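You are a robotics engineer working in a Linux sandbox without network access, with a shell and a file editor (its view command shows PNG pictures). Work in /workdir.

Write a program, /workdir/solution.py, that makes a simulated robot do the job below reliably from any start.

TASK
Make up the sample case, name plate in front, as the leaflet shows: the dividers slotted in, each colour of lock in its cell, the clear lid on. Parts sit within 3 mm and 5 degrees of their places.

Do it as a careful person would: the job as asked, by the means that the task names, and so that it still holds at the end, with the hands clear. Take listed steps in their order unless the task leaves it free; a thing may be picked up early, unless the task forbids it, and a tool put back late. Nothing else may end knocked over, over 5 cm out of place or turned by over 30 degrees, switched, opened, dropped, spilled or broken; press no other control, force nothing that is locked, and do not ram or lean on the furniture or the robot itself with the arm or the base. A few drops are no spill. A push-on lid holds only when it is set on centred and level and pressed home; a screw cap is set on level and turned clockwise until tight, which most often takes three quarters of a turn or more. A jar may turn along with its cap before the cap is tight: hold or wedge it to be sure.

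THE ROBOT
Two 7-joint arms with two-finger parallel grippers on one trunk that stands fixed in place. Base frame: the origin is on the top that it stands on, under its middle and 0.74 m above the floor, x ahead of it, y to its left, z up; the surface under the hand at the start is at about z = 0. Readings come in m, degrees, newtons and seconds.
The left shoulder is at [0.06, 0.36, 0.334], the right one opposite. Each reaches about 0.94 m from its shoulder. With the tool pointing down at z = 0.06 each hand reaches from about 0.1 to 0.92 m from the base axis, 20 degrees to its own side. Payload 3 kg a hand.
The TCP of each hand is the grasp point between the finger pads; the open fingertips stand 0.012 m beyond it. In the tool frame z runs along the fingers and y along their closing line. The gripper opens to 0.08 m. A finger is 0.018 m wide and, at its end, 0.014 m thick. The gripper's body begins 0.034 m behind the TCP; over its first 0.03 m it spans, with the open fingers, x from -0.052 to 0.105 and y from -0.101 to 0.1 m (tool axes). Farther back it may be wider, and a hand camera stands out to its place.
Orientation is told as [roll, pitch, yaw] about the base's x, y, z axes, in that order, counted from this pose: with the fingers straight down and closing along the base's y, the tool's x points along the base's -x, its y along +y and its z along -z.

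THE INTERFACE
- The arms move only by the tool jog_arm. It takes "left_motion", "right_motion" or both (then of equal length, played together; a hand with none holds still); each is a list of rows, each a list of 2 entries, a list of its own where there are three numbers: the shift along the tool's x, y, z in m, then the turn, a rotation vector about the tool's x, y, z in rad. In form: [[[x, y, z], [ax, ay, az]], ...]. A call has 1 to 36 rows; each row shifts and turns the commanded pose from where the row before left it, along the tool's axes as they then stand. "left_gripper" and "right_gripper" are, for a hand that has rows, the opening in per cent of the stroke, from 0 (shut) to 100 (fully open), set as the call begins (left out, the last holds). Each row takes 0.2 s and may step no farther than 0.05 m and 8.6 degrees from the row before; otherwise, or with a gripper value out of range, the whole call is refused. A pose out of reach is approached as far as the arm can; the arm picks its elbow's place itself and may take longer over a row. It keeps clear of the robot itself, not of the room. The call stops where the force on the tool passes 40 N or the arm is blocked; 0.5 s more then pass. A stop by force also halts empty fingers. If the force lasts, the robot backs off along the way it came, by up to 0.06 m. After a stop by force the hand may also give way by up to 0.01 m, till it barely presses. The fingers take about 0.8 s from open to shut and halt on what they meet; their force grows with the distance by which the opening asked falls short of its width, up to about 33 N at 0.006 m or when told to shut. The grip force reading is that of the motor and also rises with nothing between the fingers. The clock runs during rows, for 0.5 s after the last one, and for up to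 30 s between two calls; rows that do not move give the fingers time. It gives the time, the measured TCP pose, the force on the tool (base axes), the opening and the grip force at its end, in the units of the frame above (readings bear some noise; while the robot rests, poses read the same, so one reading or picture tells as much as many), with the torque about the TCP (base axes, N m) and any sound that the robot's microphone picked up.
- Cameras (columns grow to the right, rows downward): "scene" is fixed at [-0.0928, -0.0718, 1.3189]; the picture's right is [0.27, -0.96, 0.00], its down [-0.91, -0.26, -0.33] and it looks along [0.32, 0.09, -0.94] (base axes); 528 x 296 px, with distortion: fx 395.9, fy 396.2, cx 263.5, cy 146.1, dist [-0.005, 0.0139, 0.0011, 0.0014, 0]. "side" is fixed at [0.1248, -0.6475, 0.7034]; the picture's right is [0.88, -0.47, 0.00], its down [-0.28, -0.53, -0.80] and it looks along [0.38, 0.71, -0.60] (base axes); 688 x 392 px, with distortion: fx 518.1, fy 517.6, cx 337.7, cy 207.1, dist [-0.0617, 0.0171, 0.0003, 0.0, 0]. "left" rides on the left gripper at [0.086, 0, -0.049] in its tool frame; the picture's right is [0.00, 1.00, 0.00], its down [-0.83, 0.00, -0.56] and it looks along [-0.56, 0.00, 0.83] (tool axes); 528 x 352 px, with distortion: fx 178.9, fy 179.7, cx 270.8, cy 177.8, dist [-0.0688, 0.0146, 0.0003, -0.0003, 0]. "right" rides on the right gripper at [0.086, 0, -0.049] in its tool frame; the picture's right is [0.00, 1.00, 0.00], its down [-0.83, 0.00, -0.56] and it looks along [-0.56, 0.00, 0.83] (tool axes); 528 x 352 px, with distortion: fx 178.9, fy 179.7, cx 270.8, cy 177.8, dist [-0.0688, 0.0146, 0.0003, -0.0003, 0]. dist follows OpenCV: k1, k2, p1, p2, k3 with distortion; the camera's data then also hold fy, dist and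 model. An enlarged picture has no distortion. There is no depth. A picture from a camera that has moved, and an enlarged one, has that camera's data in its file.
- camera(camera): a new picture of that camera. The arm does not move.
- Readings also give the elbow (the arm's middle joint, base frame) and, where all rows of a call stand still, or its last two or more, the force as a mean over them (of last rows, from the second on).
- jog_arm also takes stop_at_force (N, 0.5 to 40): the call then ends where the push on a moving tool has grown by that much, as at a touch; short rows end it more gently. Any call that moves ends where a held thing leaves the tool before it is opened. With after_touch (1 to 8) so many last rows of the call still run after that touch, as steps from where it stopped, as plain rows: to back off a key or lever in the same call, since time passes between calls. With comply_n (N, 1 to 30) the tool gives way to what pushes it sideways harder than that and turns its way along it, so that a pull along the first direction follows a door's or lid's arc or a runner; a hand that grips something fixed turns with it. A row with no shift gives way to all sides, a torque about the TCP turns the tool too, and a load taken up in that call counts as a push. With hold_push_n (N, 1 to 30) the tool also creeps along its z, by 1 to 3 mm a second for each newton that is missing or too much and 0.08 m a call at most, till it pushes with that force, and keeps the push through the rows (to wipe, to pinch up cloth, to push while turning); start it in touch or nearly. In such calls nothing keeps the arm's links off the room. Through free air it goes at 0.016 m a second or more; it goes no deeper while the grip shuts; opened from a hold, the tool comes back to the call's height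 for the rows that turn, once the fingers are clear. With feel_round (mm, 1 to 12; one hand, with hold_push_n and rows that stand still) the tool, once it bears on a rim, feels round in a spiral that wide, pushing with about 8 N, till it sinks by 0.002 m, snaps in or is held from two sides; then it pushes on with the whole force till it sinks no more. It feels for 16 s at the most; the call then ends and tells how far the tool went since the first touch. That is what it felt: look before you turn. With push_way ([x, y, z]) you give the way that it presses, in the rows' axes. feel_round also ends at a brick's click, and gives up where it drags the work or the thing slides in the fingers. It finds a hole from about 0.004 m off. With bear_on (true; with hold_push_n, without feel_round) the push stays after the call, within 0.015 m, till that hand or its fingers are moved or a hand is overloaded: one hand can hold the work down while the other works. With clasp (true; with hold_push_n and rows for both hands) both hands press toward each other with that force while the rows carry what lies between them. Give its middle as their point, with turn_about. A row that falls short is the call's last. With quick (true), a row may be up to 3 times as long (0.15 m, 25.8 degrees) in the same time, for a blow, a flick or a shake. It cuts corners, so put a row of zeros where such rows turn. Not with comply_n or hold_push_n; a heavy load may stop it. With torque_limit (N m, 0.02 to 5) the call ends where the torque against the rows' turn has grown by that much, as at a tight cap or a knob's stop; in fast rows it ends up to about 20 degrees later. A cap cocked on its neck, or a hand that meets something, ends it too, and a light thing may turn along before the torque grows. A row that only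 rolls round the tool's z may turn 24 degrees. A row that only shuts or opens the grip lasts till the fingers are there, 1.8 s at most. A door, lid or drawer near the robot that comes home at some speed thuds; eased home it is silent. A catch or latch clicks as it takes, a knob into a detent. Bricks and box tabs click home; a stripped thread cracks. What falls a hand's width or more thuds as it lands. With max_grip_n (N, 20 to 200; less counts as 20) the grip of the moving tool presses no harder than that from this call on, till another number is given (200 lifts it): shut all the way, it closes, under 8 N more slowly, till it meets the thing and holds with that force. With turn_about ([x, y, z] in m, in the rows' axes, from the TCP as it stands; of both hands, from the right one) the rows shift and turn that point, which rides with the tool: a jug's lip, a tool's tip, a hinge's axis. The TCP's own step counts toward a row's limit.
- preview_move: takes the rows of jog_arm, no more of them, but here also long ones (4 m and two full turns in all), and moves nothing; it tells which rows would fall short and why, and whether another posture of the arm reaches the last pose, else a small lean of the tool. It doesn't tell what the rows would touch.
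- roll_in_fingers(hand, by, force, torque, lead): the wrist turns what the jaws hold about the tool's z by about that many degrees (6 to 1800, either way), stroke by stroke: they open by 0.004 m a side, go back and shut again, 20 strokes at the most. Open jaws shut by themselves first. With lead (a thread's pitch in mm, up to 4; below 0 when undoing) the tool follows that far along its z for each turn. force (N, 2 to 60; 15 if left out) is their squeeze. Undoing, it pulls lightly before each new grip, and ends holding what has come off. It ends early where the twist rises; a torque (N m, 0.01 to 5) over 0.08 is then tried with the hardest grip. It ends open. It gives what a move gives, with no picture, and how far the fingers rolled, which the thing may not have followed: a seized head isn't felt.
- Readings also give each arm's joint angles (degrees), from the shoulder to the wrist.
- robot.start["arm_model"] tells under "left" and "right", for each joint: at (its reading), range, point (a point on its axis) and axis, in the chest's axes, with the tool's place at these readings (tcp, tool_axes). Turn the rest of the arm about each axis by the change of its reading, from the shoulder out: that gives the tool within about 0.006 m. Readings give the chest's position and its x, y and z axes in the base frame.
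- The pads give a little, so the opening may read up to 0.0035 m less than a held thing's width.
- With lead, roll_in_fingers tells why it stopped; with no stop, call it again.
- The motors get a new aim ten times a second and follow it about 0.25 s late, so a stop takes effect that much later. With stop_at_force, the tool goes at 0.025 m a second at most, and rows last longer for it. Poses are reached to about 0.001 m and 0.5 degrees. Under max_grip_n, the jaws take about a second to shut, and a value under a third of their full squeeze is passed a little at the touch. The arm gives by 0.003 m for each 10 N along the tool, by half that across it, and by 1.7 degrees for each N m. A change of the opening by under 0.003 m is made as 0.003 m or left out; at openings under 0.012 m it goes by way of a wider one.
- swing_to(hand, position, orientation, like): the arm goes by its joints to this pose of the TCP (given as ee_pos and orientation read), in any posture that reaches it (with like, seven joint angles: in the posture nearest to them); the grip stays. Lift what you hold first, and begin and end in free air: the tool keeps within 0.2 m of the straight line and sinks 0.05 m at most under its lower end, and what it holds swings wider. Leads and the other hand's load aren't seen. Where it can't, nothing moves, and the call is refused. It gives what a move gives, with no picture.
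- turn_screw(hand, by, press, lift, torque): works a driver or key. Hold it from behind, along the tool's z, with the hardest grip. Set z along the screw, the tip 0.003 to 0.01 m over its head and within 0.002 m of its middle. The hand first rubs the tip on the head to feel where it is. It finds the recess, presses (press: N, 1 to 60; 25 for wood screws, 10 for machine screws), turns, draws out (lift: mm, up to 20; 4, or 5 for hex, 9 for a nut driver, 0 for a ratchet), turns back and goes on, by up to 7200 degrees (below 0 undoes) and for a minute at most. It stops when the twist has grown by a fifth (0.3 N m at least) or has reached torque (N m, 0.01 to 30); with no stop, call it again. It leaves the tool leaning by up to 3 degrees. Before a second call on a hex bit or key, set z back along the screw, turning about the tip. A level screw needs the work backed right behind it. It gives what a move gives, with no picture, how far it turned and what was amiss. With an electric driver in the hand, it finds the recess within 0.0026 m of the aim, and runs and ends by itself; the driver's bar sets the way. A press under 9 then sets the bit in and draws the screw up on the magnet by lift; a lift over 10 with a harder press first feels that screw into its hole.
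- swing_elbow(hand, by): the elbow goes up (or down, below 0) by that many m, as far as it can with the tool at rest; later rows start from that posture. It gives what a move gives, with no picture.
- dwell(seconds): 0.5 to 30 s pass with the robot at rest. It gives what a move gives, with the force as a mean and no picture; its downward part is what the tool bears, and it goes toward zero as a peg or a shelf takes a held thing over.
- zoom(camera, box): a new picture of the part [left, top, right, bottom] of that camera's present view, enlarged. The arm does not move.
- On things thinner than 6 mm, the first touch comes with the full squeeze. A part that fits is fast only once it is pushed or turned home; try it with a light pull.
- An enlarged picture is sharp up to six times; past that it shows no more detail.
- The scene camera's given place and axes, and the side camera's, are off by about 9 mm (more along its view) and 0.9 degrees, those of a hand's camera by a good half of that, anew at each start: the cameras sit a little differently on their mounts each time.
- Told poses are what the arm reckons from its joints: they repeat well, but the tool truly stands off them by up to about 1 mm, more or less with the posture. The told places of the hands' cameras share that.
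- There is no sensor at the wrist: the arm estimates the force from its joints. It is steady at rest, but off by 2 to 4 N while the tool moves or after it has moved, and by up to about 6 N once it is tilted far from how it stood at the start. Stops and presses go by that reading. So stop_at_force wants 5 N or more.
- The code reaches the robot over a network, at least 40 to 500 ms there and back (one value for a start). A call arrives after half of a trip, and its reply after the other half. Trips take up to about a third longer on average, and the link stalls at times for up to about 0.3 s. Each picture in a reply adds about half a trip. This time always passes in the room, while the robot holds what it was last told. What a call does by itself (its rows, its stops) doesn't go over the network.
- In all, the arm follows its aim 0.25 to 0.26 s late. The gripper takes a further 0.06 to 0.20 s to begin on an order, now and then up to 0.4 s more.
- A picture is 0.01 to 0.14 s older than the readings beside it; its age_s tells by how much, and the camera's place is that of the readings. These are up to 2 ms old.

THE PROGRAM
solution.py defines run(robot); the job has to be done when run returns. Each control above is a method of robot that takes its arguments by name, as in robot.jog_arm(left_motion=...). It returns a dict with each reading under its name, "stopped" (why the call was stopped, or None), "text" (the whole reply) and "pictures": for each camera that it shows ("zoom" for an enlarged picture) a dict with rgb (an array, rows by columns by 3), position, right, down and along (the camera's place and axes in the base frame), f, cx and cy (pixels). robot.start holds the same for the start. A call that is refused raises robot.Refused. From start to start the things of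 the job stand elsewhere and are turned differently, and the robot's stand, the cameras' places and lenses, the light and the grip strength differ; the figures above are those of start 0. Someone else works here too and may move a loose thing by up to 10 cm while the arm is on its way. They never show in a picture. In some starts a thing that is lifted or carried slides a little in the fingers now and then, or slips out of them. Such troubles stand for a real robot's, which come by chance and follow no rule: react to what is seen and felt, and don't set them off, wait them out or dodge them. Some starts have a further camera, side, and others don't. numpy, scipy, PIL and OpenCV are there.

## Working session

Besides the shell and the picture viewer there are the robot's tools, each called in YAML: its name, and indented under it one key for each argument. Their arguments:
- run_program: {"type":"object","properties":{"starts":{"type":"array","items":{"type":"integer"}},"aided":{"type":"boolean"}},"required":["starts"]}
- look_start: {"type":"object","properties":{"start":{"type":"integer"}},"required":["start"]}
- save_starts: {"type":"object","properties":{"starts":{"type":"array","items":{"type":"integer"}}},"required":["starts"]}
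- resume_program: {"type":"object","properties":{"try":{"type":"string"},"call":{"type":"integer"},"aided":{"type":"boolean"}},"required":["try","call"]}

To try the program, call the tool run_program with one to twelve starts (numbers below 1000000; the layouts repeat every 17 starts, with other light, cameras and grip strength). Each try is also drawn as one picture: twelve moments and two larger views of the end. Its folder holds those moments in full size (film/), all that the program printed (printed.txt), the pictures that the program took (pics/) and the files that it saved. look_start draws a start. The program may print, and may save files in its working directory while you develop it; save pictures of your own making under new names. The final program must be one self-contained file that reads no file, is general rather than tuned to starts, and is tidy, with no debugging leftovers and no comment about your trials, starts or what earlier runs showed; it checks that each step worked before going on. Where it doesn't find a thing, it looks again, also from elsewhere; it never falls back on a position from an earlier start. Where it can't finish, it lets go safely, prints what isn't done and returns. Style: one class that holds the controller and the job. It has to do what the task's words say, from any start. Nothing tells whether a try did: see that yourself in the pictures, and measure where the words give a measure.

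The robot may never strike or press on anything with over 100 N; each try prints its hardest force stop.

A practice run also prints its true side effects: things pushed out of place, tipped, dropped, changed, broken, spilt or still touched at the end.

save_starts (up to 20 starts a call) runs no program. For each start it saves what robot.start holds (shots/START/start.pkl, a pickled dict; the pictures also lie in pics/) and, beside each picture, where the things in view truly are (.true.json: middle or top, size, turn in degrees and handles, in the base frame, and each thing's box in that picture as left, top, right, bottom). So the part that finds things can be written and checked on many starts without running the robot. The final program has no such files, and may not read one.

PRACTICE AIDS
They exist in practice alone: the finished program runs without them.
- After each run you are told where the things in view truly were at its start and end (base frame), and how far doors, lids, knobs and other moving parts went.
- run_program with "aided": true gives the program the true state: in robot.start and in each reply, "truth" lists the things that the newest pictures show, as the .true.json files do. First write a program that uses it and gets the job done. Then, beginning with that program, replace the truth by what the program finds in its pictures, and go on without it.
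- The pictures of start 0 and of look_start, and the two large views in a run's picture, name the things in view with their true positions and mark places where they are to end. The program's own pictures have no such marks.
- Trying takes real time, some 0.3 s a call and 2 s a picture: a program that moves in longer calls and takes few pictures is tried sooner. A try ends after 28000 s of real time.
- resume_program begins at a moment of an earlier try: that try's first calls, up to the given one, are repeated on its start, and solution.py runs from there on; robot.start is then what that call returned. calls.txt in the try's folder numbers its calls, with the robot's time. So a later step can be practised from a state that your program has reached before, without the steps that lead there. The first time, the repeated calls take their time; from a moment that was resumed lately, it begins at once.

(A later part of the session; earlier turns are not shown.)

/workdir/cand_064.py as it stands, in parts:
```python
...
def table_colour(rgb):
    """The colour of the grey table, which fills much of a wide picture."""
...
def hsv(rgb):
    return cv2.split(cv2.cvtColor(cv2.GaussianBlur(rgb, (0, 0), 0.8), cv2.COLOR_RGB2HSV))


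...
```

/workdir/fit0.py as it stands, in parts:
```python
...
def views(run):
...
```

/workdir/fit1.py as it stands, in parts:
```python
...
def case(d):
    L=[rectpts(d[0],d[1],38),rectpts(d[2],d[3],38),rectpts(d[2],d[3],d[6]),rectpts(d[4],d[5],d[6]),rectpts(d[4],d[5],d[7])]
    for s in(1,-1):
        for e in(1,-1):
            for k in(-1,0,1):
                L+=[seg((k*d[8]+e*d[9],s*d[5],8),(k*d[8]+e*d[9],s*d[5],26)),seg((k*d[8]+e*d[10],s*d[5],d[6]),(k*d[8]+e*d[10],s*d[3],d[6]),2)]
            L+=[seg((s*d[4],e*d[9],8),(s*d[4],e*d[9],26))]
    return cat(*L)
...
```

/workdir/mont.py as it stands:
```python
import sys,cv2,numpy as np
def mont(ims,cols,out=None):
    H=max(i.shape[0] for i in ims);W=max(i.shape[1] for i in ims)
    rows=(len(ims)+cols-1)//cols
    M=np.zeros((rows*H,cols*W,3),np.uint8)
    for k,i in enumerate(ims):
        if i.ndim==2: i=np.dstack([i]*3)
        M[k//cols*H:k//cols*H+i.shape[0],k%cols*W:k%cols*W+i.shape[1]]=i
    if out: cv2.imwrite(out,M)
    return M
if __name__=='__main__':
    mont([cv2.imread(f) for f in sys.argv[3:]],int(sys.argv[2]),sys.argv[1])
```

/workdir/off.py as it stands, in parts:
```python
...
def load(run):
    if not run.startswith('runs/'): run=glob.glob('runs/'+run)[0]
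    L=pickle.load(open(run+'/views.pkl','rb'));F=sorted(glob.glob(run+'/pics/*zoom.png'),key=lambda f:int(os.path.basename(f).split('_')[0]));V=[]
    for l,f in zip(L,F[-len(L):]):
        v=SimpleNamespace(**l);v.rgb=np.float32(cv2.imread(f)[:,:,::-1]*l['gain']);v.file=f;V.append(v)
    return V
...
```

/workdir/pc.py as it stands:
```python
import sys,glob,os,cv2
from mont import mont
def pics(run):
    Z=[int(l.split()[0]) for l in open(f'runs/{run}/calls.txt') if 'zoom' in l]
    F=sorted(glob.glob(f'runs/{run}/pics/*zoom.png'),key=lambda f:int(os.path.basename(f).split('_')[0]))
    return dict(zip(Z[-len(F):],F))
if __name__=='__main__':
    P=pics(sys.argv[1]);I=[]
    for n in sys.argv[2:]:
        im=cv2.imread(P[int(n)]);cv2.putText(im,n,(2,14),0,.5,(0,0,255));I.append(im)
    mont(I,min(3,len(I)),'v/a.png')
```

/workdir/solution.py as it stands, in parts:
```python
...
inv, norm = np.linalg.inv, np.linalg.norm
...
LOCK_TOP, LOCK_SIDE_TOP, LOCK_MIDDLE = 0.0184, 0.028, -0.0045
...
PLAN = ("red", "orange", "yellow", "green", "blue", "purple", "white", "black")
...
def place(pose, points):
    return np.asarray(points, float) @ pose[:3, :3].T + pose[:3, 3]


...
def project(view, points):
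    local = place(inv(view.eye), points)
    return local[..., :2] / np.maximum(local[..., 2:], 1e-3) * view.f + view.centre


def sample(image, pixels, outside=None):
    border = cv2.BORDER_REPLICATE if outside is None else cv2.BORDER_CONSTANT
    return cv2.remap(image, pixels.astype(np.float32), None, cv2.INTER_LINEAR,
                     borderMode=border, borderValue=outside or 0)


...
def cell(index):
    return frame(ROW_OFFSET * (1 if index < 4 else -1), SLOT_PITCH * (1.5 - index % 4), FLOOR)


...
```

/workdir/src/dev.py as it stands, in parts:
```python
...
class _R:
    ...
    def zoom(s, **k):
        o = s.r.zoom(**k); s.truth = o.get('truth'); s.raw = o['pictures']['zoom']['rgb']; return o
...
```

```bash
cd /workdir && sed -n 1480,1730p solution.py; cat src/dev.py
```

```text
                               0.22, (0.085, 0.12))
            standing = tilt_of(self.locks[colour]) > 45
            lock = self.locks[colour] @ inv(ON_SIDE if standing else frame())
            if norm((view.eye - lock)[:2, 3]) > 0.02 and tries_left:
                continue
            things = np.vstack([things_round(view, lock),
                                place(self.case, rectangle(CASE, CASE_TOP)[:, :3])])
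            rooms = self.room_for_grip(lock, things)
            if max(rooms) <= 0 and tries_left:
                top = LOCK_SIDE_TOP if standing else LOCK_TOP
                self.locks[colour] = self.make_room(lock, top, things)
            elif standing:
                self.topple(lock, things)
            else:
                return lock, [hold for hold, room in zip(lock_holds(), rooms)
                              if room >= min(0, max(rooms))]
        raise RuntimeError("the lock stands on its side")

    def fetch_lock(self, colour, goal):
        """Lifts the lock from the table; gives its pose in the hand."""
        lock, holds = self.free_lock(colour)
        hold = self.choose(holds, lambda hold: [lock @ hold, self.case @ goal @ hold])
        if self.leaflet_gap(lock @ hold) < 0:
            raise RuntimeError("the lock lies too near the leaflet")
        self.travel(level(lock @ hold, HOVER), 0.036)
        seen, share = fit(self.look(patch(lock, (0.04, 0.03), 0.01)), lock_model, lock,
                          on_table(0.004, 5))
        if share < 0.42 or apart(seen, lock)[0] > 0.004:
            raise RuntimeError("the lock is not where it was")
        self.grasp(seen @ hold, 2 * LOCK_HALF_WIDTH.max(), patch(seen, (0.024, 0.014)))
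        self.taken_at[colour] = self.pose()
        x, _, z = (inv(self.pose()) @ seen)[:3, 3]
        self.rise()
        return frame(x, 0, z, yaw_of(hold))

    def fish_out(self, colour):
        """Takes a lock that has fallen into the case back out; tells whether it is out."""
        spot = frame()
        for _ in range(2):
            middle = colour_patch(self.top_view(spot), self.case, RIM, colour)
            if middle is None:
                return True
            spot = frame(*middle[:2], LEDGE + FINGERTIP)
        grip = self.choose([self.case @ spot @ frame(yaw=yaw) for yaw in (0, 180)],
                           lambda grip: [grip, self.taken_at[colour]])
        for opening in (0.042, 0.026):
            if self.pinch(grip, opening) > 0.006:
                origin = level(self.taken_at[colour], self.pose()[2, 3] - FLOOR)
                self.carry(0.0, patch(level(grip), (0.02, 0.014)), 0.105, origin)
                self.let_go()
                self.brush([level(origin, 0.045) @ frame(x) for x in (0.03, -0.02)])
                return True
            self.rise()
        return False

    def lay_lock(self, index):
        colour, goal = PLAN[index], cell(index) @ frame(-0.0006)
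        if colour not in self.placed and (colour not in self.taken_at or self.fish_out(colour)):
            self.insert_lock(index, self.fetch_lock(colour, goal), goal)
        self.placed.add(colour)
        self.centre_lock(index)

    def insert_lock(self, index, held, goal):
        """Lowers the lock into its cell as far as the fingers go, and lets go of it."""
        self.hover_at_case(level(goal @ inv(held), CRUISE))
        view = self.look(patch(self.pose() @ held, (0.04, 0.03), 0.01))
        seen, share = fit(view, lock_model, view.hand @ held, [0.009, 0, 0, 0, 0, 0],
                          loose=[0, 0.001, 0.002, 0, 4, 0])
        if share > 0.6:
            held[0, 3] = (inv(view.hand) @ seen)[0, 3]
        rest = LEDGE if index % 4 in (1, 2) else CASE_TOP + 0.001
        target = self.case @ level(goal @ inv(held), rest + FINGERTIP + 0.0005)
        self.move(raised(target, 0.006), 0.005, rest=1)
        self.arrive(raised(target, 0.006))
        self.feel(target, step=0.002)
        self.release(0.004)

    def centre_lock(self, index):
        """Nudges the lock until it lies flat and straight in the middle of its cell."""
        felt_flat = index in self.settled
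        self.settled.discard(index)
        for count in range(10):
            self.top_view(cell(index), 0.21)
            goal = self.case @ cell(index)
            view = self.look(patch(goal, (0.04, 0.03), LOCK_TOP))
            middle = colour_patch(view, goal, (0.036, 0.026), PLAN[index])
            if middle is None:
                break
            view.screens += self.case_screens(range(4))
            lock, share = fit_lock_in_cell(view, goal)
            flat = share > (0.45 if felt_flat else 0.72)
            if flat and near(lock, goal, *((0.0014, 2) if count < 5 else (0.002, 3.2))):
                self.settled.add(index)
                return
            felt_flat = (flat and self.nudge(lock, goal)) or self.tip_in(index, middle)
            if count >= 2 and not felt_flat:
                break
        self.placed.discard(PLAN[index])
        raise RuntimeError(f"the {PLAN[index]} lock does not lie flat in the middle of its cell")

    def nudge(self, lock, goal):
        """Slides a lock by that slope of its back which faces away from the goal."""
        ahead, aside, _ = place(inv(goal) @ lock, (LOCK_MIDDLE, 0, 0))
        along = np.clip(LOCK_MIDDLE + 3 * (ahead - LOCK_MIDDLE), -0.007, 0.002)
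        spot = frame(along, -aside / 2, LOCK_TOP + FINGERTIP)
        spot = self.choose([spot, spot @ frame(yaw=180)], lambda spot: [goal @ spot])
        return self.slide(lock @ spot, goal @ spot)

    def tip_in(self, index, middle):
        """Brushes a lock off the wall or divider that it leans on; tells whether it went down."""
        lean = middle[:2] - [2 * LOCK_MIDDLE, 0]
        side = np.sign(lean) * (abs(lean) == abs(lean).max())
        inside_rim = abs(side) @ [0.0255, 0.0115]
        over_rim = any(abs(cell(index)[:2, 3] + side * 0.05) > (0.056, 0.079))
        high, low = (CASE_TOP + 0.001, CASE_TOP - 0.002) if over_rim else [LEDGE + 0.0015] * 2
        path = [level(self.case @ cell(index) @ frame(*side * out), z + FINGERTIP) for out, z in (
            (0.05, high), (inside_rim, high), (inside_rim - 0.002, low), (inside_rim - 0.012, low))]
        turn = self.choose([frame(), frame(yaw=180)], lambda turn: [path[0] @ turn])
        self.brush([pose @ turn for pose in path])
        press = self.case @ cell(index) @ frame(LOCK_MIDDLE, 0, LOCK_TOP + FINGERTIP) @ turn
        return self.slide(press, press)

    def check_locks(self):
        for index in range(len(PLAN)):
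            self.lay_lock(index)

    # ------------------------------------------------------------ the lid

    def close_lid(self):
        lid = self.lid_on_case() if "lid" in self.placed else None
        if lid is None:
            self.check_locks()
            lid = self.free_lid()
        for _ in range(3):
            self.put_lid(lid)
            lid = self.lid_on_case()
            if lid is None:
                raise RuntimeError("the lid is not on the case")
            if near(lid, self.case @ frame(z=LEDGE), 0.0017, 2):
                return
        raise RuntimeError("the lid does not sit in the middle")

    def lid_on_case(self):
        view = self.top_view()
        lid, share = fit_lid(view, raised(self.case, LEDGE), on_table(0.01, 4, 0.003))
        knob = plan_view(view, brass(view), lid[:2, 3], 0.007, LEDGE + KNOB_TOP, 0.001)[0].mean()
        return level(lid, LEDGE) if share + knob / 4 > 0.62 else None

    def knob_strain(self, lid):
        """The strain of taking the lid with an upright hand, with a little reach to spare."""
        return max(min(self.strain(hand, frame(*spot, yaw))
                       for hand in SIDE for yaw in range(0, 360, 30))
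                   for spot in place(lid, circle(0, 0.016, KNOB_TOP, 6)[:, :3]))

    def draw_lid(self, lid):
        """Draws the lid by a corner to where it is easier to take, past the case and the rack."""
        things = np.vstack([place(pose, rectangle(half, 0)[:, :3]) for pose, half
                            in ((self.case, CASE), (self.rack, RACK)) if pose is not None])

        def cost(shift):
            goal = shift @ lid
            crowding = max(0.0, 0.008 - gap(goal, LID_FOOTPRINT, things))
            return self.knob_strain(goal) + 0.6 * crowding + 0.02 * norm(goal[:2, 3] - LOOKOUTS[2])

        shift = min((frame(*spot) for spot in circle(0, 0.025, 0, 16)[:, :3]), key=cost)
        corners = patch(lid, np.subtract(LID, 0.025), PANE_TOP + FINGERTIP)
        touches = [frame(*corner, yaw) for corner in corners[np.argsort(-corners @ shift[:3, 3])]
                   for yaw in range(-90, 181, 45)]
        touch = self.choose(touches, lambda touch: [touch, shift @ touch])
        self.slide(touch, shift @ touch)
        self.lid = shift @ lid

    def free_lid(self):
        """Finds the lid and gets it within easy reach; gives its pose."""
        for tries_left in range(7, -1, -1):
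            lid = self.search("lid", self.see_lid, self.lid)
            if self.knob_strain(lid) < 0.001 or not tries_left:
                break
            self.draw_lid(lid)
        return lid

    def put_lid(self, lid):
        ways = [(frame(0, 0, KNOB_TOP - 0.005, yaw), frame(z=LEDGE, yaw=turn))
                for yaw in (0, 180, 30, -30, 150, -150, 60, -60, 120, -120, 90, -90)
                for turn in (0, 180)]
        ways = [way for way in ways if self.leaflet_gap(lid @ way[0]) > 0.005] or ways
        hold, goal = self.choose(ways, lambda way: [lid @ way[0], self.case @ way[1] @ way[0]])
        self.travel(raised(lid @ hold, 0.045), 0.04)
        seen, share = fit_lid(self.look(patch(lid, np.add(LID, 0.01))), lid, on_table(0.005, 2))
        if share < 0.35 or apart(seen, lid)[0] > 0.005:
            raise RuntimeError("the lid is not where it was")
        self.grasp(seen @ hold, 0.022, patch(seen, LID), LID_CRUISE)
        held = inv(hold)
        self.rise()
        self.placed.add("lid")
        for _ in range(3):
            self.hover_at_case(level(goal @ inv(held), self.cruise()))
            view = self.look(patch(self.pose() @ held, np.add(LID, 0.01)))
            seen, share = fit_held_lid(view, held)
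            if share > 0.55:
                held = seen
            target = self.case @ goal @ inv(held)
            if place(target, HAND_OUTLINE)[:, 2].min() < 0.015 or self.leaflet_gap(target) < 0:
                raise RuntimeError("the lid has tilted too far in the fingers")
            self.move(raised(target, 0.06), 0.01)
            self.move(raised(target, 0.011), 0.005, rest=1)
            self.arrive(raised(target, 0.011))
            if self.feel(raised(target, -0.003), 10.0, 0.002) < 0.006:
                self.release(0.012)
                return
            self.rise()
        raise RuntimeError("the lid does not go down onto the case")

    # ------------------------------------------------------------ the job

    def attempt(self, name, step, *arguments):
        for _ in range(10):
            try:
                if self.leaflet is not None:
                    self.unwind()
                    self.set_case()
                step(*arguments)
                return True
            except self.troubles as trouble:
                print(f"{name}: {trouble}")
                self.let_go()
        return False

    def run(self):
        steps = [(f"set up the {hand} camera", self.calibrate_hand, hand)
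                 for hand in ("left", "right")]
        steps += [("look over the table", self.survey)]
        steps += [(f"slot in divider {index + 1}", self.slot_divider, index) for index in range(4)]
        steps += [(f"lay in the {colour} lock", self.lay_lock, index)
                  for index, colour in enumerate(PLAN)]
        steps += [("put the lid on", self.close_lid)]
        while steps and self.attempt(*steps[0]):
            steps.pop(0)
        with suppress(*self.troubles):
            self.park()
        left_over = ", ".join(step[0] for step in steps)
        print(f"Not done: {left_over}." if left_over else "The case is made up.")


def run(robot):
    SampleCaseJob(robot).run()


# ---- development hooks (not part of the final program)
import pickle as _pk, sys as _sys, traceback as _tb
_L = open("dev.txt", "w"); _V = []; _T = {}; _J = []
np.set_printoptions(precision=1, suppress=True, linewidth=200)
def _log(*a): print(f"[{len(_V)-1} t{_J[0].state['clock']:.0f}]", *a, file=_L, flush=True)
def _dif(a, b):
    d = inv(a) @ b; return np.r_[d[:3, 3] * 1000, Rotation.from_matrix(d[:3, :3]).as_rotvec(degrees=True)]
def _who():
    f = _sys._getframe(2); n = []
    while f:
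        if 'self' in f.f_locals and isinstance(f.f_locals['self'], SampleCaseJob) and not f.f_code.co_name.startswith(('<', '_')): n.append(f.f_code.co_name)
        f = f.f_back
    return '<'.join(n[:3])
class _R:
    def __init__(s, r): s.r = r; s.truth = None
    def __getattr__(s, k): return getattr(s.r, k)
    def zoom(s, **k):
        o = s.r.zoom(**k); s.truth = o.get('truth'); s.raw = o['pictures']['zoom']['rgb']; return o
    def swing_to(s, **k):
        o = s.r.swing_to(**k)
        if o['stopped']: _log('STOP swing', o['stopped'][:110], o[_J[0].hand + '_ee_pos'])
        return o
    def jog_arm(s, **k):
        o = s.r.jog_arm(**k)
        if o['stopped']: _log('STOP', _who(), o['stopped'][:110], o[_J[0].hand + '_ee_pos'], o[_J[0].hand + '_contact_force'], o[_J[0].hand + '_opening'])
        for key in o:
            if 'sound' in key and o[key]: _log('SOUND', o[key])
        return o
def _wrap(name, after):
    f = getattr(SampleCaseJob, name)
    def _g(self, *a, **k):
        r = f(self, *a, **k); after(self, r, *a); return r
    setattr(SampleCaseJob, name, _g)
def _look(self, v, *a):
    d = dict(vars(v)); rgb = d.pop('rgb'); d['gain'] = rgb.mean((0, 1), dtype=float) / np.mean(self.robot.raw, (0, 1)); d.update(tag=_who(), side=self.hand, truth=self.robot.truth, case=self.case, screens=list(v.screens), fits=[]); _V.append(d)
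    _pk.dump(_V, open('views.pkl', 'wb'))
_wrap('look', _look)
_wrap('feel', lambda s, r, *a: _log('feel', _who(), f'{r*1000:.1f}', _dif(a[0], s.pose()), s.state[s.hand + '_contact_force']))
_wrap('grasp', lambda s, r, *a: _log('grasp', s.hand, _dif(a[0], s.pose()), s.opening(), s.state[s.hand + '_joint angles']))
_wrap('slide', lambda s, r, *a: _log('slide', _dif(a[0], a[1])))
_wrap('calibrate', lambda s, r, *a: _log('mount', s.hand, _dif(CAMERA, s.mount[s.hand]), _dif(frame(), s.case)))
_wrap('attempt', lambda s, r, *a: _log('STEP', a[0], r))
_wrap('let_go', lambda s, r, *a: _log('TROUBLE', str(_sys.exc_info()[1])[:60], s.hand, (_dif(frame(), s.balked[-1][1]), _dif(s.balked[-1][1], s.pose()), s.state[s.hand + '_joint angles']) if 'hand' in str(_sys.exc_info()[1]) else ''))
_fit = fit
def fit(view, model, pose, spread, shade=None, loose=0):
    p, q = _fit(view, model, pose, spread, shade, loose); w = _who()
    if not w.startswith(('see_', 'centre_lock')) and model is not case_outline and model.__name__ != 'rows':
        e = ''; key = {case_model: 'sample case', lid_model: 'case lid', lock_model: 'sample lock'}.get(model, 'g divider|t divider')
        c = place(p, (0, 0, {case_model: .019, lid_model: .0115, lock_model: .009}.get(model, .012)))
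        T = [t for t in _V[-1]['truth'] or [] if any(k in t['name'] for k in key.split('|'))]
        if T:
            t = min(T, key=lambda t: norm(t['centre'] - c)); e = f"err {(c - t['centre']) * 1000} {wrap(yaw_of(p) - t['yaw'], 90):.1f} tilt {t['tilt']}"
        _log('fit', w, key[-7:], _dif(pose, p), f'{q:.2f}', e); _V[-1]['fits'].append((key, pose, p, q, drawn(view, model, p)[1]))
    return p, q
_flic = fit_lock_in_cell
def fit_lock_in_cell(view, cell):
    p, q = _flic(view, cell); c = place(p, (0, 0, .009)); e = ''; T = [t for t in _V[-1]['truth'] or [] if 'sample lock' in t['name']]
    if T: t = min(T, key=lambda t: norm(t['centre'] - c)); e = f"{t['name'][:3]} err {(c - t['centre']) * 1000} {wrap(yaw_of(p) - t['yaw'] - 90):.1f} tilt {t['tilt']}"
    _log('cell', _dif(cell, p)[[0, 1, 5]], f'{q:.2f}', e); _V[-1]['fits'].append(('sample lock', cell, p, q, drawn(view, lock_model, p)[1])); return p, q
def _finder(name, show):
    f = globals()[name]
    def g(*a, **k):
        r = f(*a, **k); _log(name, show(r, *a)); return r
    globals()[name] = g
_xy = lambda p: None if p is None else _dif(frame(), p)[[0, 1, 5]]
_finder('find_case', lambda r, *a: f'{_xy(r[0])} {r[1]:.2f}'); _finder('find_lid', lambda r, *a: f'{_xy(r[0])} {r[1]:.2f}')
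_finder('find_rack', lambda r, *a: f'{r[0] and _xy(r[0][0])} {r[1]:.2f}'); _finder('find_leaflet', lambda r, *a: _xy(r))
_finder('find_lock', lambda r, *a: f'{a[1]} {_xy(r[0])} {r[1]:.2f}' + ' SIDE' * int(r[0] is not None and tilt_of(r[0]) > 45)); _finder('colour_patch', lambda r, *a: r is not None and r[:2] * 1000); _finder('solve_mount', lambda r, *a: round(r[2], 2))
def run(robot):
    j = SampleCaseJob(_R(robot)); _J.append(j)
    if '_ONLY' in globals():
        import re as _re
        if 'left' not in robot.start.get('pictures', {}): j.robot.start = dict(robot.start, pictures={h: robot.camera(camera=h)['pictures'][h] for h in SIDE})
        j.state.update(robot.dwell(seconds=.5)); j.aim = {h: j.pose(h) for h in SIDE}
        _a = j.attempt; j.placed |= _DONE; j.taken_at.update(globals().get('_TAKEN', {})); vars(j).update(globals().get('_SET', {})); j.attempt = lambda n, *a: _a(n, *a) if _re.search('camera|table|' + _ONLY, n) else True
    try: j.run()
    finally: _pk.dump(_V, open('views.pkl', 'wb'))
    if j.robot.truth:
        T = j.robot.truth; c = [t for t in T if t['name'] == 'sample case']
        if c:
            C = frame(*c[0]['centre'][:2], 0, c[0]['yaw'] + 90) @ frame(.0005); o = []
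            for t in T:
                p = inv(C) @ frame(*t.get('centre', (0, 0, 0)), t.get('yaw', 0) + 90); n = t['name']
                if 'sample lock' in n: G = [cell(PLAN.index(n.split()[0])) @ frame(z=.009)]
                elif n.endswith('divider'): G = [seat(k)[1] @ frame(z=.012, yaw=90) for k in range(4)]
                elif 'case lid' in n: G = [frame(z=LEDGE + .0115)]
                else: continue
                d = min((_dif(g, p if 'lock' in n else facing_like(p, g)) for g in G), key=norm); o.append((n[:3], round(norm(d[:3]), 1), round(abs(d[5])), t['tilt'], round(d[0], 1), round(d[1], 1)))
            print(len(o), 'worst mm', max(k[1] for k in o), 'deg', max(k[2] for k in o), 'tilt', max(k[3] for k in o)); _log('END', [tuple(map(str, k)) for k in o])
_finder('fit_held_lid', lambda r, *a: f'{_dif(frame(), r[0] @ inv(a[1]))} {r[1]:.2f}')
_wrap('see_stray', lambda s, r, *a: _log('stray', r is not None and (_dif(frame(), level(r, r[2, 3]))[[0, 1, 2, 5]], lies(r), round(np.degrees(np.arcsin(r[2, 0])))), [(t['centre'], t['yaw'], t['tilt']) for t in s.robot.truth or [] if t['name'].endswith('divider') and r is not None and norm(r[:2, 3] - t['centre'][:2]) < .02]))
_wrap('pinch', lambda s, r, *a: _log('pinch', s.hand, r))
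_wrap('hand_over', lambda s, r, *a: _log('handed to', s.hand, s.opening(), s.state[s.hand + '_joint angles']))
_wrap('free_lid', lambda s, r, *a: _log('free_lid', _xy(r), round(s.knob_strain(r), 4)))
def _rack(s, r, *a):
    for t in s.robot.truth or []:
        if s.rack is None and s.placed and t['name'] == 'divider holder': s.rack = frame(*t['centre'][:2], 0, t['yaw'] + 90)
_wrap('see_lid', _rack)
```

```bash
cd /workdir && awk 'NR>=395 && NR<=600' runs/065_start146/calls.txt | cut -c1-130
```

```text
395 793.0 s jog_arm
396 793.1 s zoom
397 794.4 s jog_arm
398 796.7 s jog_arm
399 798.5 s jog_arm
400 800.6 s jog_arm
401 803.8 s jog_arm
402 803.9 s zoom
403 804.1 s zoom
404 806.1 s jog_arm
405 807.3 s jog_arm
406 808.5 s jog_arm
407 809.6 s jog_arm
408 810.8 s jog_arm
409 812.7 s jog_arm
410 814.1 s jog_arm
411 817.2 s jog_arm
412 817.3 s zoom
413 817.5 s zoom
414 821.0 s jog_arm
415 822.2 s jog_arm
416 823.3 s jog_arm
417 825.9 s jog_arm
418 827.2 s jog_arm
419 829.6 s jog_arm
420 830.8 s jog_arm
421 831.7 s jog_arm
422 833.5 s jog_arm
423 836.3 s jog_arm
424 836.3 s zoom
425 836.5 s zoom
426 839.6 s jog_arm
427 840.8 s jog_arm
428 842.0 s jog_arm
429 843.1 s jog_arm
430 845.7 s jog_arm
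431 847.0 s jog_arm
432 848.2 s jog_arm
433 849.4 s jog_arm
434 850.3 s jog_arm
435 852.1 s jog_arm
436 854.9 s jog_arm
437 854.9 s zoom
438 855.1 s zoom
439 859.8 s jog_arm
440 860.6 s swing_to
441 867.8 s jog_arm
442 867.8 s zoom
443 877.4 s jog_arm
444 879.0 s jog_arm
445 879.0 s zoom
446 880.3 s jog_arm
447 881.4 s jog_arm
448 883.8 s jog_arm
449 885.6 s jog_arm
450 887.7 s jog_arm
451 892.1 s jog_arm
452 892.1 s zoom
453 892.4 s zoom
454 894.0 s jog_arm
455 895.2 s jog_arm
456 896.4 s jog_arm
457 897.5 s jog_arm
458 898.7 s jog_arm
459 900.4 s jog_arm
460 901.6 s jog_arm
461 904.8 s jog_arm
462 904.8 s zoom
463 905.0 s zoom
464 909.6 s jog_arm
465 910.4 s swing_to
466 914.6 s jog_arm
467 914.6 s zoom
468 917.0 s jog_arm
469 917.1 s zoom
470 925.1 s jog_arm
471 927.3 s jog_arm
472 927.3 s zoom
473 930.1 s jog_arm
474 930.1 s zoom
475 939.5 s jog_arm
476 940.8 s jog_arm
477 940.9 s zoom
478 945.3 s jog_arm
479 945.4 s zoom
480 950.2 s jog_arm
481 950.3 s zoom
482 956.0 s jog_arm
483 956.1 s zoom
484 961.4 s jog_arm
485 961.4 s zoom
486 972.2 s jog_arm
487 973.0 s jog_arm
488 973.8 s jog_arm
489 974.5 s jog_arm
490 975.3 s jog_arm
491 981.1 s jog_arm
492 983.4 s swing_to
493 987.6 s jog_arm
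494 987.6 s zoom
495 990.2 s jog_arm
496 990.3 s zoom
497 993.2 s jog_arm
498 993.9 s jog_arm
499 994.7 s jog_arm
500 995.4 s jog_arm
501 995.5 s zoom
502 999.8 s jog_arm
503 1001.2 s jog_arm
504 1003.9 s jog_arm
505 1004.6 s jog_arm
506 1005.4 s jog_arm
507 1011.5 s jog_arm
508 1013.2 s swing_to
509 1017.4 s jog_arm
510 1017.4 s zoom
511 1019.8 s jog_arm
512 1019.8 s zoom
513 1022.8 s jog_arm
514 1023.5 s jog_arm
515 1024.3 s jog_arm
516 1025.0 s jog_arm
517 1025.1 s zoom
518 1027.8 s jog_arm
519 1028.7 s jog_arm
520 1029.5 s jog_arm
521 1030.3 s jog_arm
522 1035.6 s jog_arm
523 1036.4 s swing_to
524 1040.5 s jog_arm
525 1040.6 s zoom
526 1043.0 s jog_arm
527 1043.0 s zoom
528 1046.0 s jog_arm
529 1046.7 s jog_arm
530 1047.5 s jog_arm
531 1048.2 s jog_arm
532 1048.3 s zoom
533 1054.9 s jog_arm
534 1055.7 s swing_to
535 1058.2 s swing_to
536 1060.9 s swing_to
537 1066.3 s jog_arm
538 1066.3 s zoom
539 1071.3 s jog_arm
540 1071.4 s zoom
541 1076.0 s jog_arm
542 1076.0 s zoom
543 1080.9 s jog_arm
544 1080.9 s zoom
545 1085.2 s jog_arm
546 1085.2 s zoom
547 1092.2 s jog_arm
548 1093.0 s swing_to
549 1095.7 s swing_to
550 1099.1 s swing_to
551 1104.8 s jog_arm
552 1104.9 s zoom
553 1108.3 s jog_arm
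554 1108.4 s zoom
555 1112.9 s jog_arm
556 1113.0 s zoom
557 1121.6 s jog_arm
558 1123.1 s swing_to
559 1123.9 s swing_to
560 1126.6 s swing_to
561 1130.8 s jog_arm
562 1130.8 s zoom
563 1135.8 s jog_arm
564 1135.9 s zoom
565 1140.6 s jog_arm
566 1140.6 s zoom
567 1145.2 s jog_arm
568 1145.2 s zoom
569 1153.1 s jog_arm
570 1154.6 s swing_to
571 1155.4 s swing_to
572 1158.8 s swing_to
573 1163.1 s jog_arm
574 1163.2 s zoom
575 1168.1 s jog_arm
576 1169.7 s swing_to
577 1173.9 s jog_arm
578 1173.9 s zoom
579 1176.3 s jog_arm
580 1176.3 s zoom
581 1179.2 s jog_arm
582 1179.2 s zoom
583 1182.8 s jog_arm
584 1182.8 s zoom
585 1187.6 s jog_arm
586 1187.6 s zoom
587 1192.9 s jog_arm
588 1193.0 s zoom
589 1197.5 s jog_arm
590 1197.6 s zoom
591 1202.4 s jog_arm
592 1202.5 s zoom
593 1207.9 s jog_arm
594 1207.9 s zoom
595 1212.9 s jog_arm
596 1212.9 s zoom
597 1217.5 s jog_arm
598 1217.5 s zoom
599 1226.5 s jog_arm
600 1228.0 s swing_to
```

```bash
cd /workdir && python3 pc.py 065_start146 442 445 453 462 463 467 469 494 496 && ls runs/065_start146/pics | head -5; ls *.py
```

```text
000_left.json
000_left.png
000_right.json
000_right.png
000_scene.json
base.py
cand_047.py
cand_064.py
chk.py
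e1.py
e2.py
e3.py
e4.py
e5.py
e6.py
e7.py
e8.py
ed.py
exp1.py
fit0.py
fit1.py
fit2.py
good_035.py
good_047.py
keep.py
lint.py
mont.py
off.py
pc.py
seq.py
solution.py
t1.py
t10.py
t11.py
t12.py
t13.py
t14.py
t15.py
t16.py
t17.py
t18.py
t19.py
t2.py
t3.py
t4.py
t40.py
t41.py
t42.py
t43.py
t44.py
t45.py
t46.py
t47.py
t48.py
t5.py
t50.py
t51.py
t6.py
t7.py
t8.py
t9.py
util.py
```

View /workdir/v/a.png

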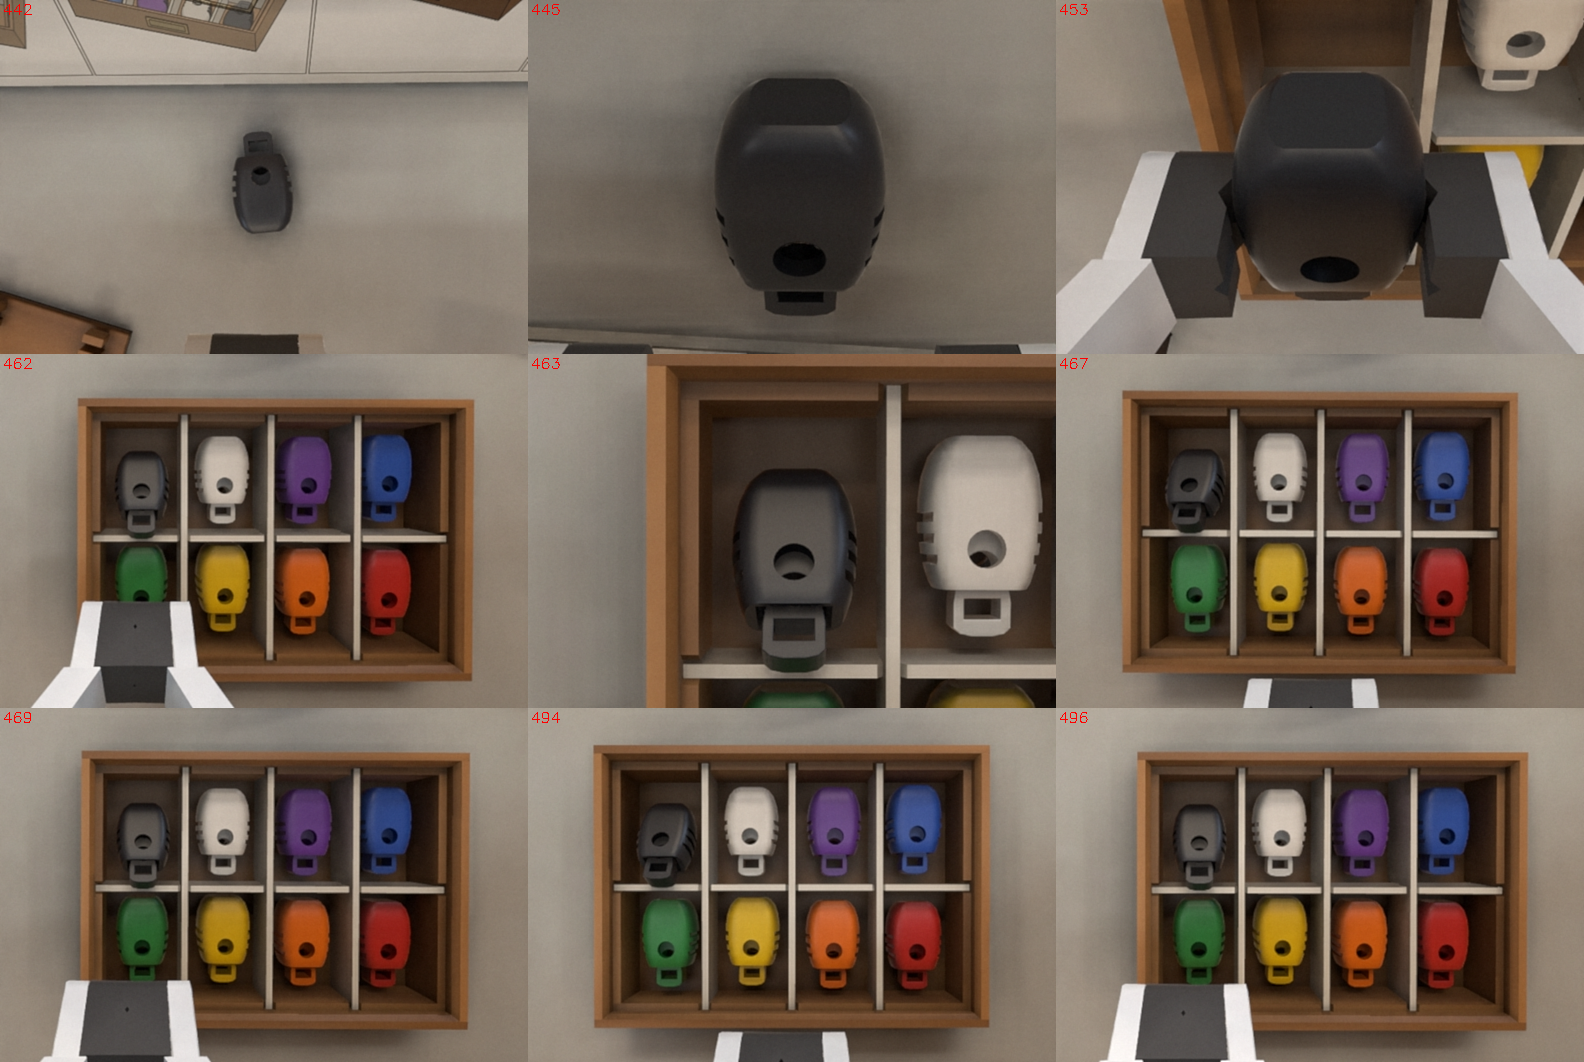

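```bash
cd /workdir && cat off.py | head -60; cat > t52.py <<'E'
import sys, json, numpy as np, cv2
from pc import pics
import cand_064 as S
from mont import mont
P=pics('065_start146')
ld=lambda n: cv2.imread(P[n])[...,::-1].astype(np.float32)
white=S.table_colour(ld(min(P)))
print(white)
I=[]
for n in (462,463,467,469,494,496):
    rgb=ld(n)/white
    _,s,v=S.hsv(rgb.astype(np.float32)); g=(s<.1)&(v>.5)
    m=np.median(rgb[g],0)
    if g.mean()>.08: rgb=rgb/m
    rgb=rgb.astype(np.float32)
    red,_,blue=cv2.split(cv2.blur(rgb,(5,5))); _,s,v=S.hsv(rgb)
    grey=(blue>.92*red)&(s<.4)&(v<=.62)
    print(n,g.mean(),m)
    I.append(np.uint8(np.dstack([grey*255]*3)))
    I.append(cv2.applyColorMap(np.uint8(np.clip((blue/red-.5)/.6,0,1)*255),cv2.COLORMAP_JET))
    if n==463:
        for y in range(120,300,15): print(y,np.round(blue[y,200:340:15]/red[y,200:340:15],2))
        print('floor',np.round(blue[80:110:10,200:340:20]/red[80:110:10,200:340:20],2))
mont(I,4,'v/a.png')
E
python3 t52.py
```

```text
import pickle,glob,time,os
from mont import mont
for f in ('head','const','geom','vision','find'):
    if os.path.exists(f'src/{f}.py'): exec(compile(open(f'src/{f}.py').read(),f,'exec'))
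exec(open('src/job.py').read().split('class Sample')[0])
np.set_printoptions(precision=2,suppress=True,linewidth=200)
def tpose(t,z=0):
    if 'divider' in t['name'] and 'holder' not in t['name']: return frame(*t['centre'][:2],t['centre'][2]-.012,t['yaw'])
    return frame(*t['centre'][:2],z,t['yaw']+90)
def load11(s):
    run=f'runs/011_start{s}';L=pickle.load(open(run+'/log.pkl','rb'));F=sorted(glob.glob(run+'/pics/*zoom.png'));V=[];T={};W={}
    for l,f in zip(L,F):
        p=l['pic'];h=l['hand'];rgb=cv2.imread(f)[:,:,::-1].astype(np.float32)
        W.setdefault(h,table_colour(rgb))
        H=np.eye(4);H[:3,:3]=Rotation.from_matrix(np.array([p['right'],p['down'],p['along']]).T@CAMERA[:3,:3].T).as_matrix();H[:3,3]=l['state'][h+'_ee_pos']
        V.append(SimpleNamespace(rgb=rgb/W[h],raw=rgb,hand=H,eye=H@CAMERA,f=p['f'],centre=np.array([p['cx'],p['cy']]),screens=[(H,hand_boxes(l['state'][h+'_opening']))],tag=l['tag'],side=h))
        for t in l['truth']: T.setdefault(t['name'],t)
    if os.path.exists(run+'/mount.pkl'):
        M=pickle.load(open(run+'/mount.pkl','rb'))
        for v in V: v.eye=v.hand@M[v.side]
    return V,T
S11=(17,19,21,24,27,30,31,33)
def show(view,*mp):
    im=np.clip(view.rgb[:,:,::-1]*150,0,255).astype(np.uint8).copy()
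    for m,p in mp:
        for q in drawn(view,m,p)[1]: cv2.circle(im,tuple(np.round(q).astype(int)),0,(0,255,0))
    return im
def dif(a,b):
    d=inv(a)@b; return np.r_[d[:3,3]*1000,Rotation.from_matrix(d[:3,:3]).as_rotvec(degrees=True)]
def load(run):
    if not run.startswith('runs/'): run=glob.glob('runs/'+run)[0]
    L=pickle.load(open(run+'/views.pkl','rb'));F=sorted(glob.glob(run+'/pics/*zoom.png'),key=lambda f:int(os.path.basename(f).split('_')[0]));V=[]
    for l,f in zip(L,F[-len(L):]):
        v=SimpleNamespace(**l);v.rgb=np.float32(cv2.imread(f)[:,:,::-1]*l['gain']);v.file=f;V.append(v)
    return V
def shown(v):
    M={'sample case':case_model,'case lid':lid_model,'sample lock':lock_model}
    im=show(v);[cv2.circle(im,tuple(np.round(q).astype(int)),0,(0,255,0)) for f in v.fits for q in f[4]];cv2.putText(im,os.path.basename(v.file)[:4]+v.tag[:40],(2,12),0,.4,(0,0,255));return im
if __name__=='__main__':
    import sys
    ims=[]
    for a in sys.argv[1:]:
        if 'start' in a: V=load(a)
        else: ims.append(shown(V[int(a)]))
    mont(ims,min(3,len(ims)),'v/a.png')
[128.2  120.12 110.36]
462 0.44200479369970896 [1.1388456 1.1322011 1.1235955]
463 0.42887027050162646 [1.0920438 1.098901  1.0964117]
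120 [0.72 0.77 0.7  0.83 0.89 0.9  0.88 0.75 0.77 0.71]
135 [0.69 0.69 1.   1.   1.01 1.03 1.02 1.19 0.74 0.7 ]
150 [0.69 0.73 0.98 0.98 0.99 0.98 0.98 1.15 0.83 0.66]
165 [0.65 0.98 0.98 0.98 0.99 0.99 1.   1.09 0.99 0.65]
180 [0.62 1.03 0.99 0.99 0.99 1.   1.   1.09 1.1  0.62]
195 [0.61 1.05 1.   0.99 1.49 1.21 1.01 1.08 1.14 0.61]
210 [0.65 1.04 1.01 1.   0.99 0.99 1.02 1.1  1.09 0.61]
225 [0.62 0.95 1.04 1.03 1.02 1.04 1.04 1.12 0.79 0.62]
240 [0.63 0.83 1.1  1.07 1.07 1.06 1.06 1.12 0.92 0.67]
255 [0.6  0.53 0.84 1.01 1.02 1.01 1.   0.88 0.77 0.65]
270 [0.61 0.67 0.83 1.06 1.   1.   1.02 0.83 0.71 0.63]
285 [0.6  0.67 0.72 0.98 0.88 0.86 1.03 0.72 0.67 0.58]
floor [[0.67 0.76 0.78 0.8  0.78 0.8  0.76]
 [0.69 0.77 0.77 0.79 0.8  0.78 0.75]
 [0.69 0.77 0.78 0.79 0.81 0.78 0.77]]
467 0.424408277692176 [1.1700468 1.1655011 1.1598405]
469 0.4489278376990241 [1.1076443 1.1072261 1.105473 ]
494 0.4222468327341209 [1.1934477 1.1904762 1.1870242]
496 0.4516082434514638 [1.1856475 1.1904762 1.177963 ]
```

View /workdir/v/a.png

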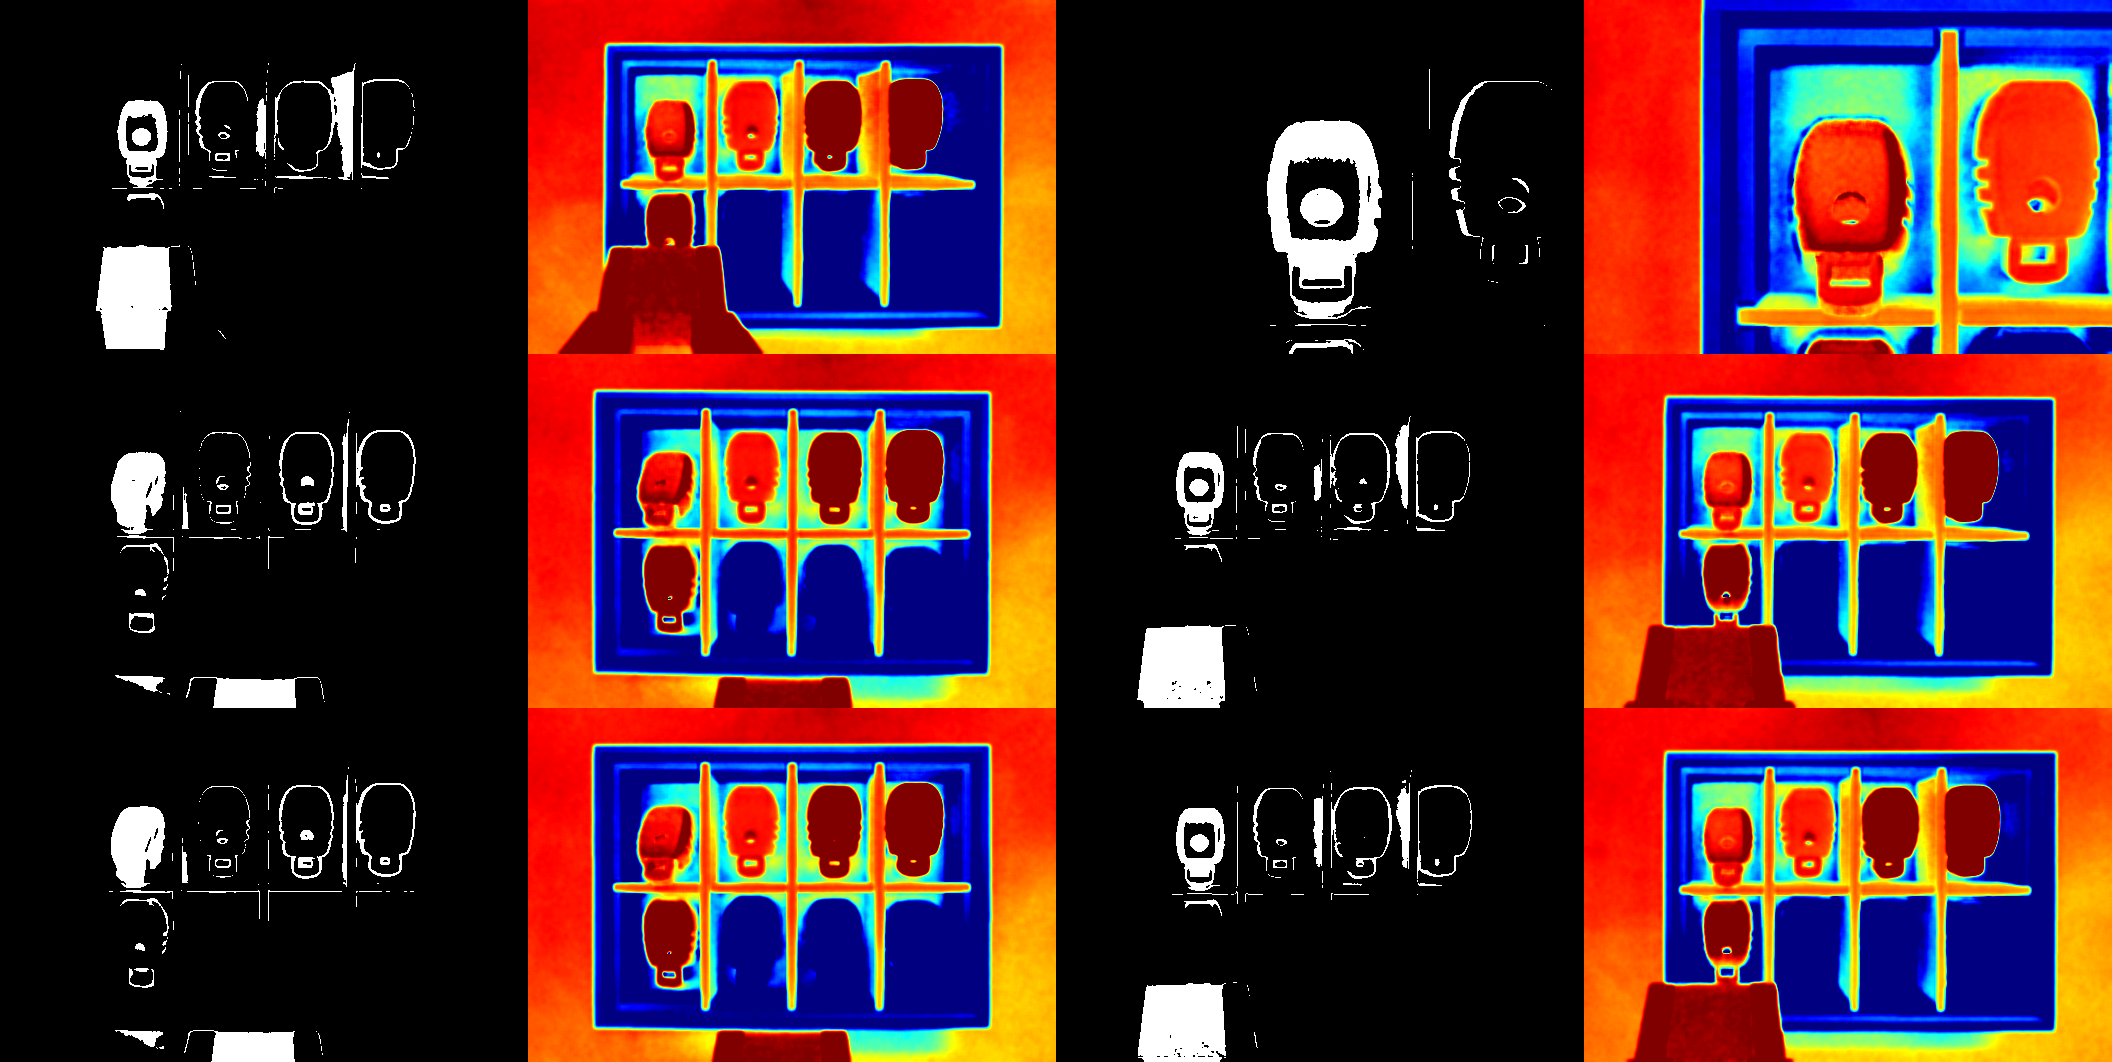

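```bash
cd /workdir && cmp solution.py cand_064.py && ls runs/*/views.pkl | wc -l && ls runs/*/views.pkl | cut -d/ -f2 | cut -d_ -f1 | uniq -c | tr '\n' ' '; nproc; cat runs/065_start146/pics/$(ls runs/065_start146/pics | grep zoom.json | head -1); cat > t53.py <<'E'
exec(open('off.py').read().split("if __name__")[0])
from multiprocessing import Pool
def one(run):
    out=[]
    try:
        L=pickle.load(open(run+'/views.pkl','rb'))
    except Exception as e: return out
    F=sorted(glob.glob(run+'/pics/*zoom.png'),key=lambda f:int(os.path.basename(f).split('_')[0]))
    if len(F)<len(L): return out
    for i,(l,f) in enumerate(zip(L,F[-len(L):])):
        if not l['tag'].startswith('centre_lock') or 'gain' not in l or l.get('case') is None: continue
        v=SimpleNamespace(**l); e=place(inv(v.case),v.eye[:3,3])
        k=int(np.argmin([norm(cell(j)[:2,3]-e[:2]) for j in range(8)]))
        if k<6: continue
        v.rgb=np.float32(cv2.imread(f)[:,:,::-1]*l['gain'])
        x,y=np.meshgrid(np.linspace(-.015,-.004,12),np.linspace(-.007,.007,15))
        val=sample(hsv(v.rgb)[2],project(v,place(v.case@cell(k),np.dstack([x,y,0*x+LOCK_TOP]))))
        out.append((k,run,i,*np.quantile(val,[.1,.5,.9])))
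    return out
runs=sorted(os.path.dirname(p) for p in glob.glob('runs/*/views.pkl'))
R=sum(Pool(4).map(one,runs),[])
for k in (6,7):
    A=np.array([r[3:] for r in R if r[0]==k]);print(PLAN[k],len(A));print(np.quantile(A,[0,.02,.1,.5,.9,.98,1],axis=0).T)
print(sorted([r for r in R if r[0]==7],key=lambda r:-r[4])[:6]);print(sorted([r for r in R if r[0]==6],key=lambda r:r[4])[:6])
E
python3 t53.py
```

```text
94
      1 012       1 013       6 014      12 015       1 018       1 023       1 024      12 025      12 028       1 029       1 030      12 031       1 032       1 033       1 034       3 036       4 040       1 041       1 042       4 043       4 044       4 046       1 054       2 055       1 056       1 057       1 058       1 059       1 060       1 061 2
{"position": [0.3902, -0.0615, 0.4201], "right": [-0.0003, 1.0, -0.0038], "down": [1.0, 0.0003, -0.0003], "along": [-0.0003, -0.0038, -1.0], "f": 243.7, "cx": 262.3, "cy": 177.7, "age_s": 0.053}white 122
[[0.92 0.96 1.   1.05 1.14 1.18 1.19]
 [1.04 1.05 1.06 1.09 1.18 1.21 1.25]
 [1.06 1.07 1.07 1.11 1.19 1.22 1.27]]
black 150
[[0.16 0.23 0.42 0.48 0.52 0.53 0.55]
 [0.34 0.36 0.44 0.51 0.55 0.56 0.57]
 [0.37 0.41 0.46 0.53 0.56 0.58 0.59]]
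[(7, 'runs/036_start96', 106, np.float64(0.5162602007389069), np.float64(0.5690712332725525), np.float64(0.5835663259029389)), (7, 'runs/036_start90', 89, np.float64(0.5537381112575531), np.float64(0.5659352838993073), np.float64(0.5771897912025452)), (7, 'runs/036_start96', 90, np.float64(0.5170258820056916), np.float64(0.5647115111351013), np.float64(0.57910515666008)), (7, 'runs/025_start62', 100, np.float64(0.5442606210708618), np.float64(0.5638041496276855), np.float64(0.5720843374729156)), (7, 'runs/031_start87', 98, np.float64(0.5106266736984253), np.float64(0.5621739029884338), np.float64(0.5850597739219665)), (7, 'runs/025_start52', 117, np.float64(0.5209512591362), np.float64(0.5595981478691101), np.float64(0.5751989781856537))]
[(6, 'runs/031_start79', 79, np.float64(0.9728169322013855), np.float64(1.0396193265914917), np.float64(1.0604132175445558)), (6, 'runs/031_start79', 81, np.float64(0.9840638875961304), np.float64(1.044680416584015), np.float64(1.0615826010704041)), (6, 'runs/025_start59', 93, np.float64(0.9867632746696472), np.float64(1.0483871698379517), np.float64(1.0669821500778198)), (6, 'runs/028_start77', 78, np.float64(1.017903709411621), np.float64(1.0497153401374817), np.float64(1.0718398094177246)), (6, 'runs/031_start79', 103, np.float64(0.9971825063228608), np.float64(1.05084627866745), np.float64(1.068340826034546)), (6, 'runs/031_start86', 83, np.float64(1.0125687837600708), np.float64(1.0543574690818787), np.float64(1.0684226155281067))]
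```

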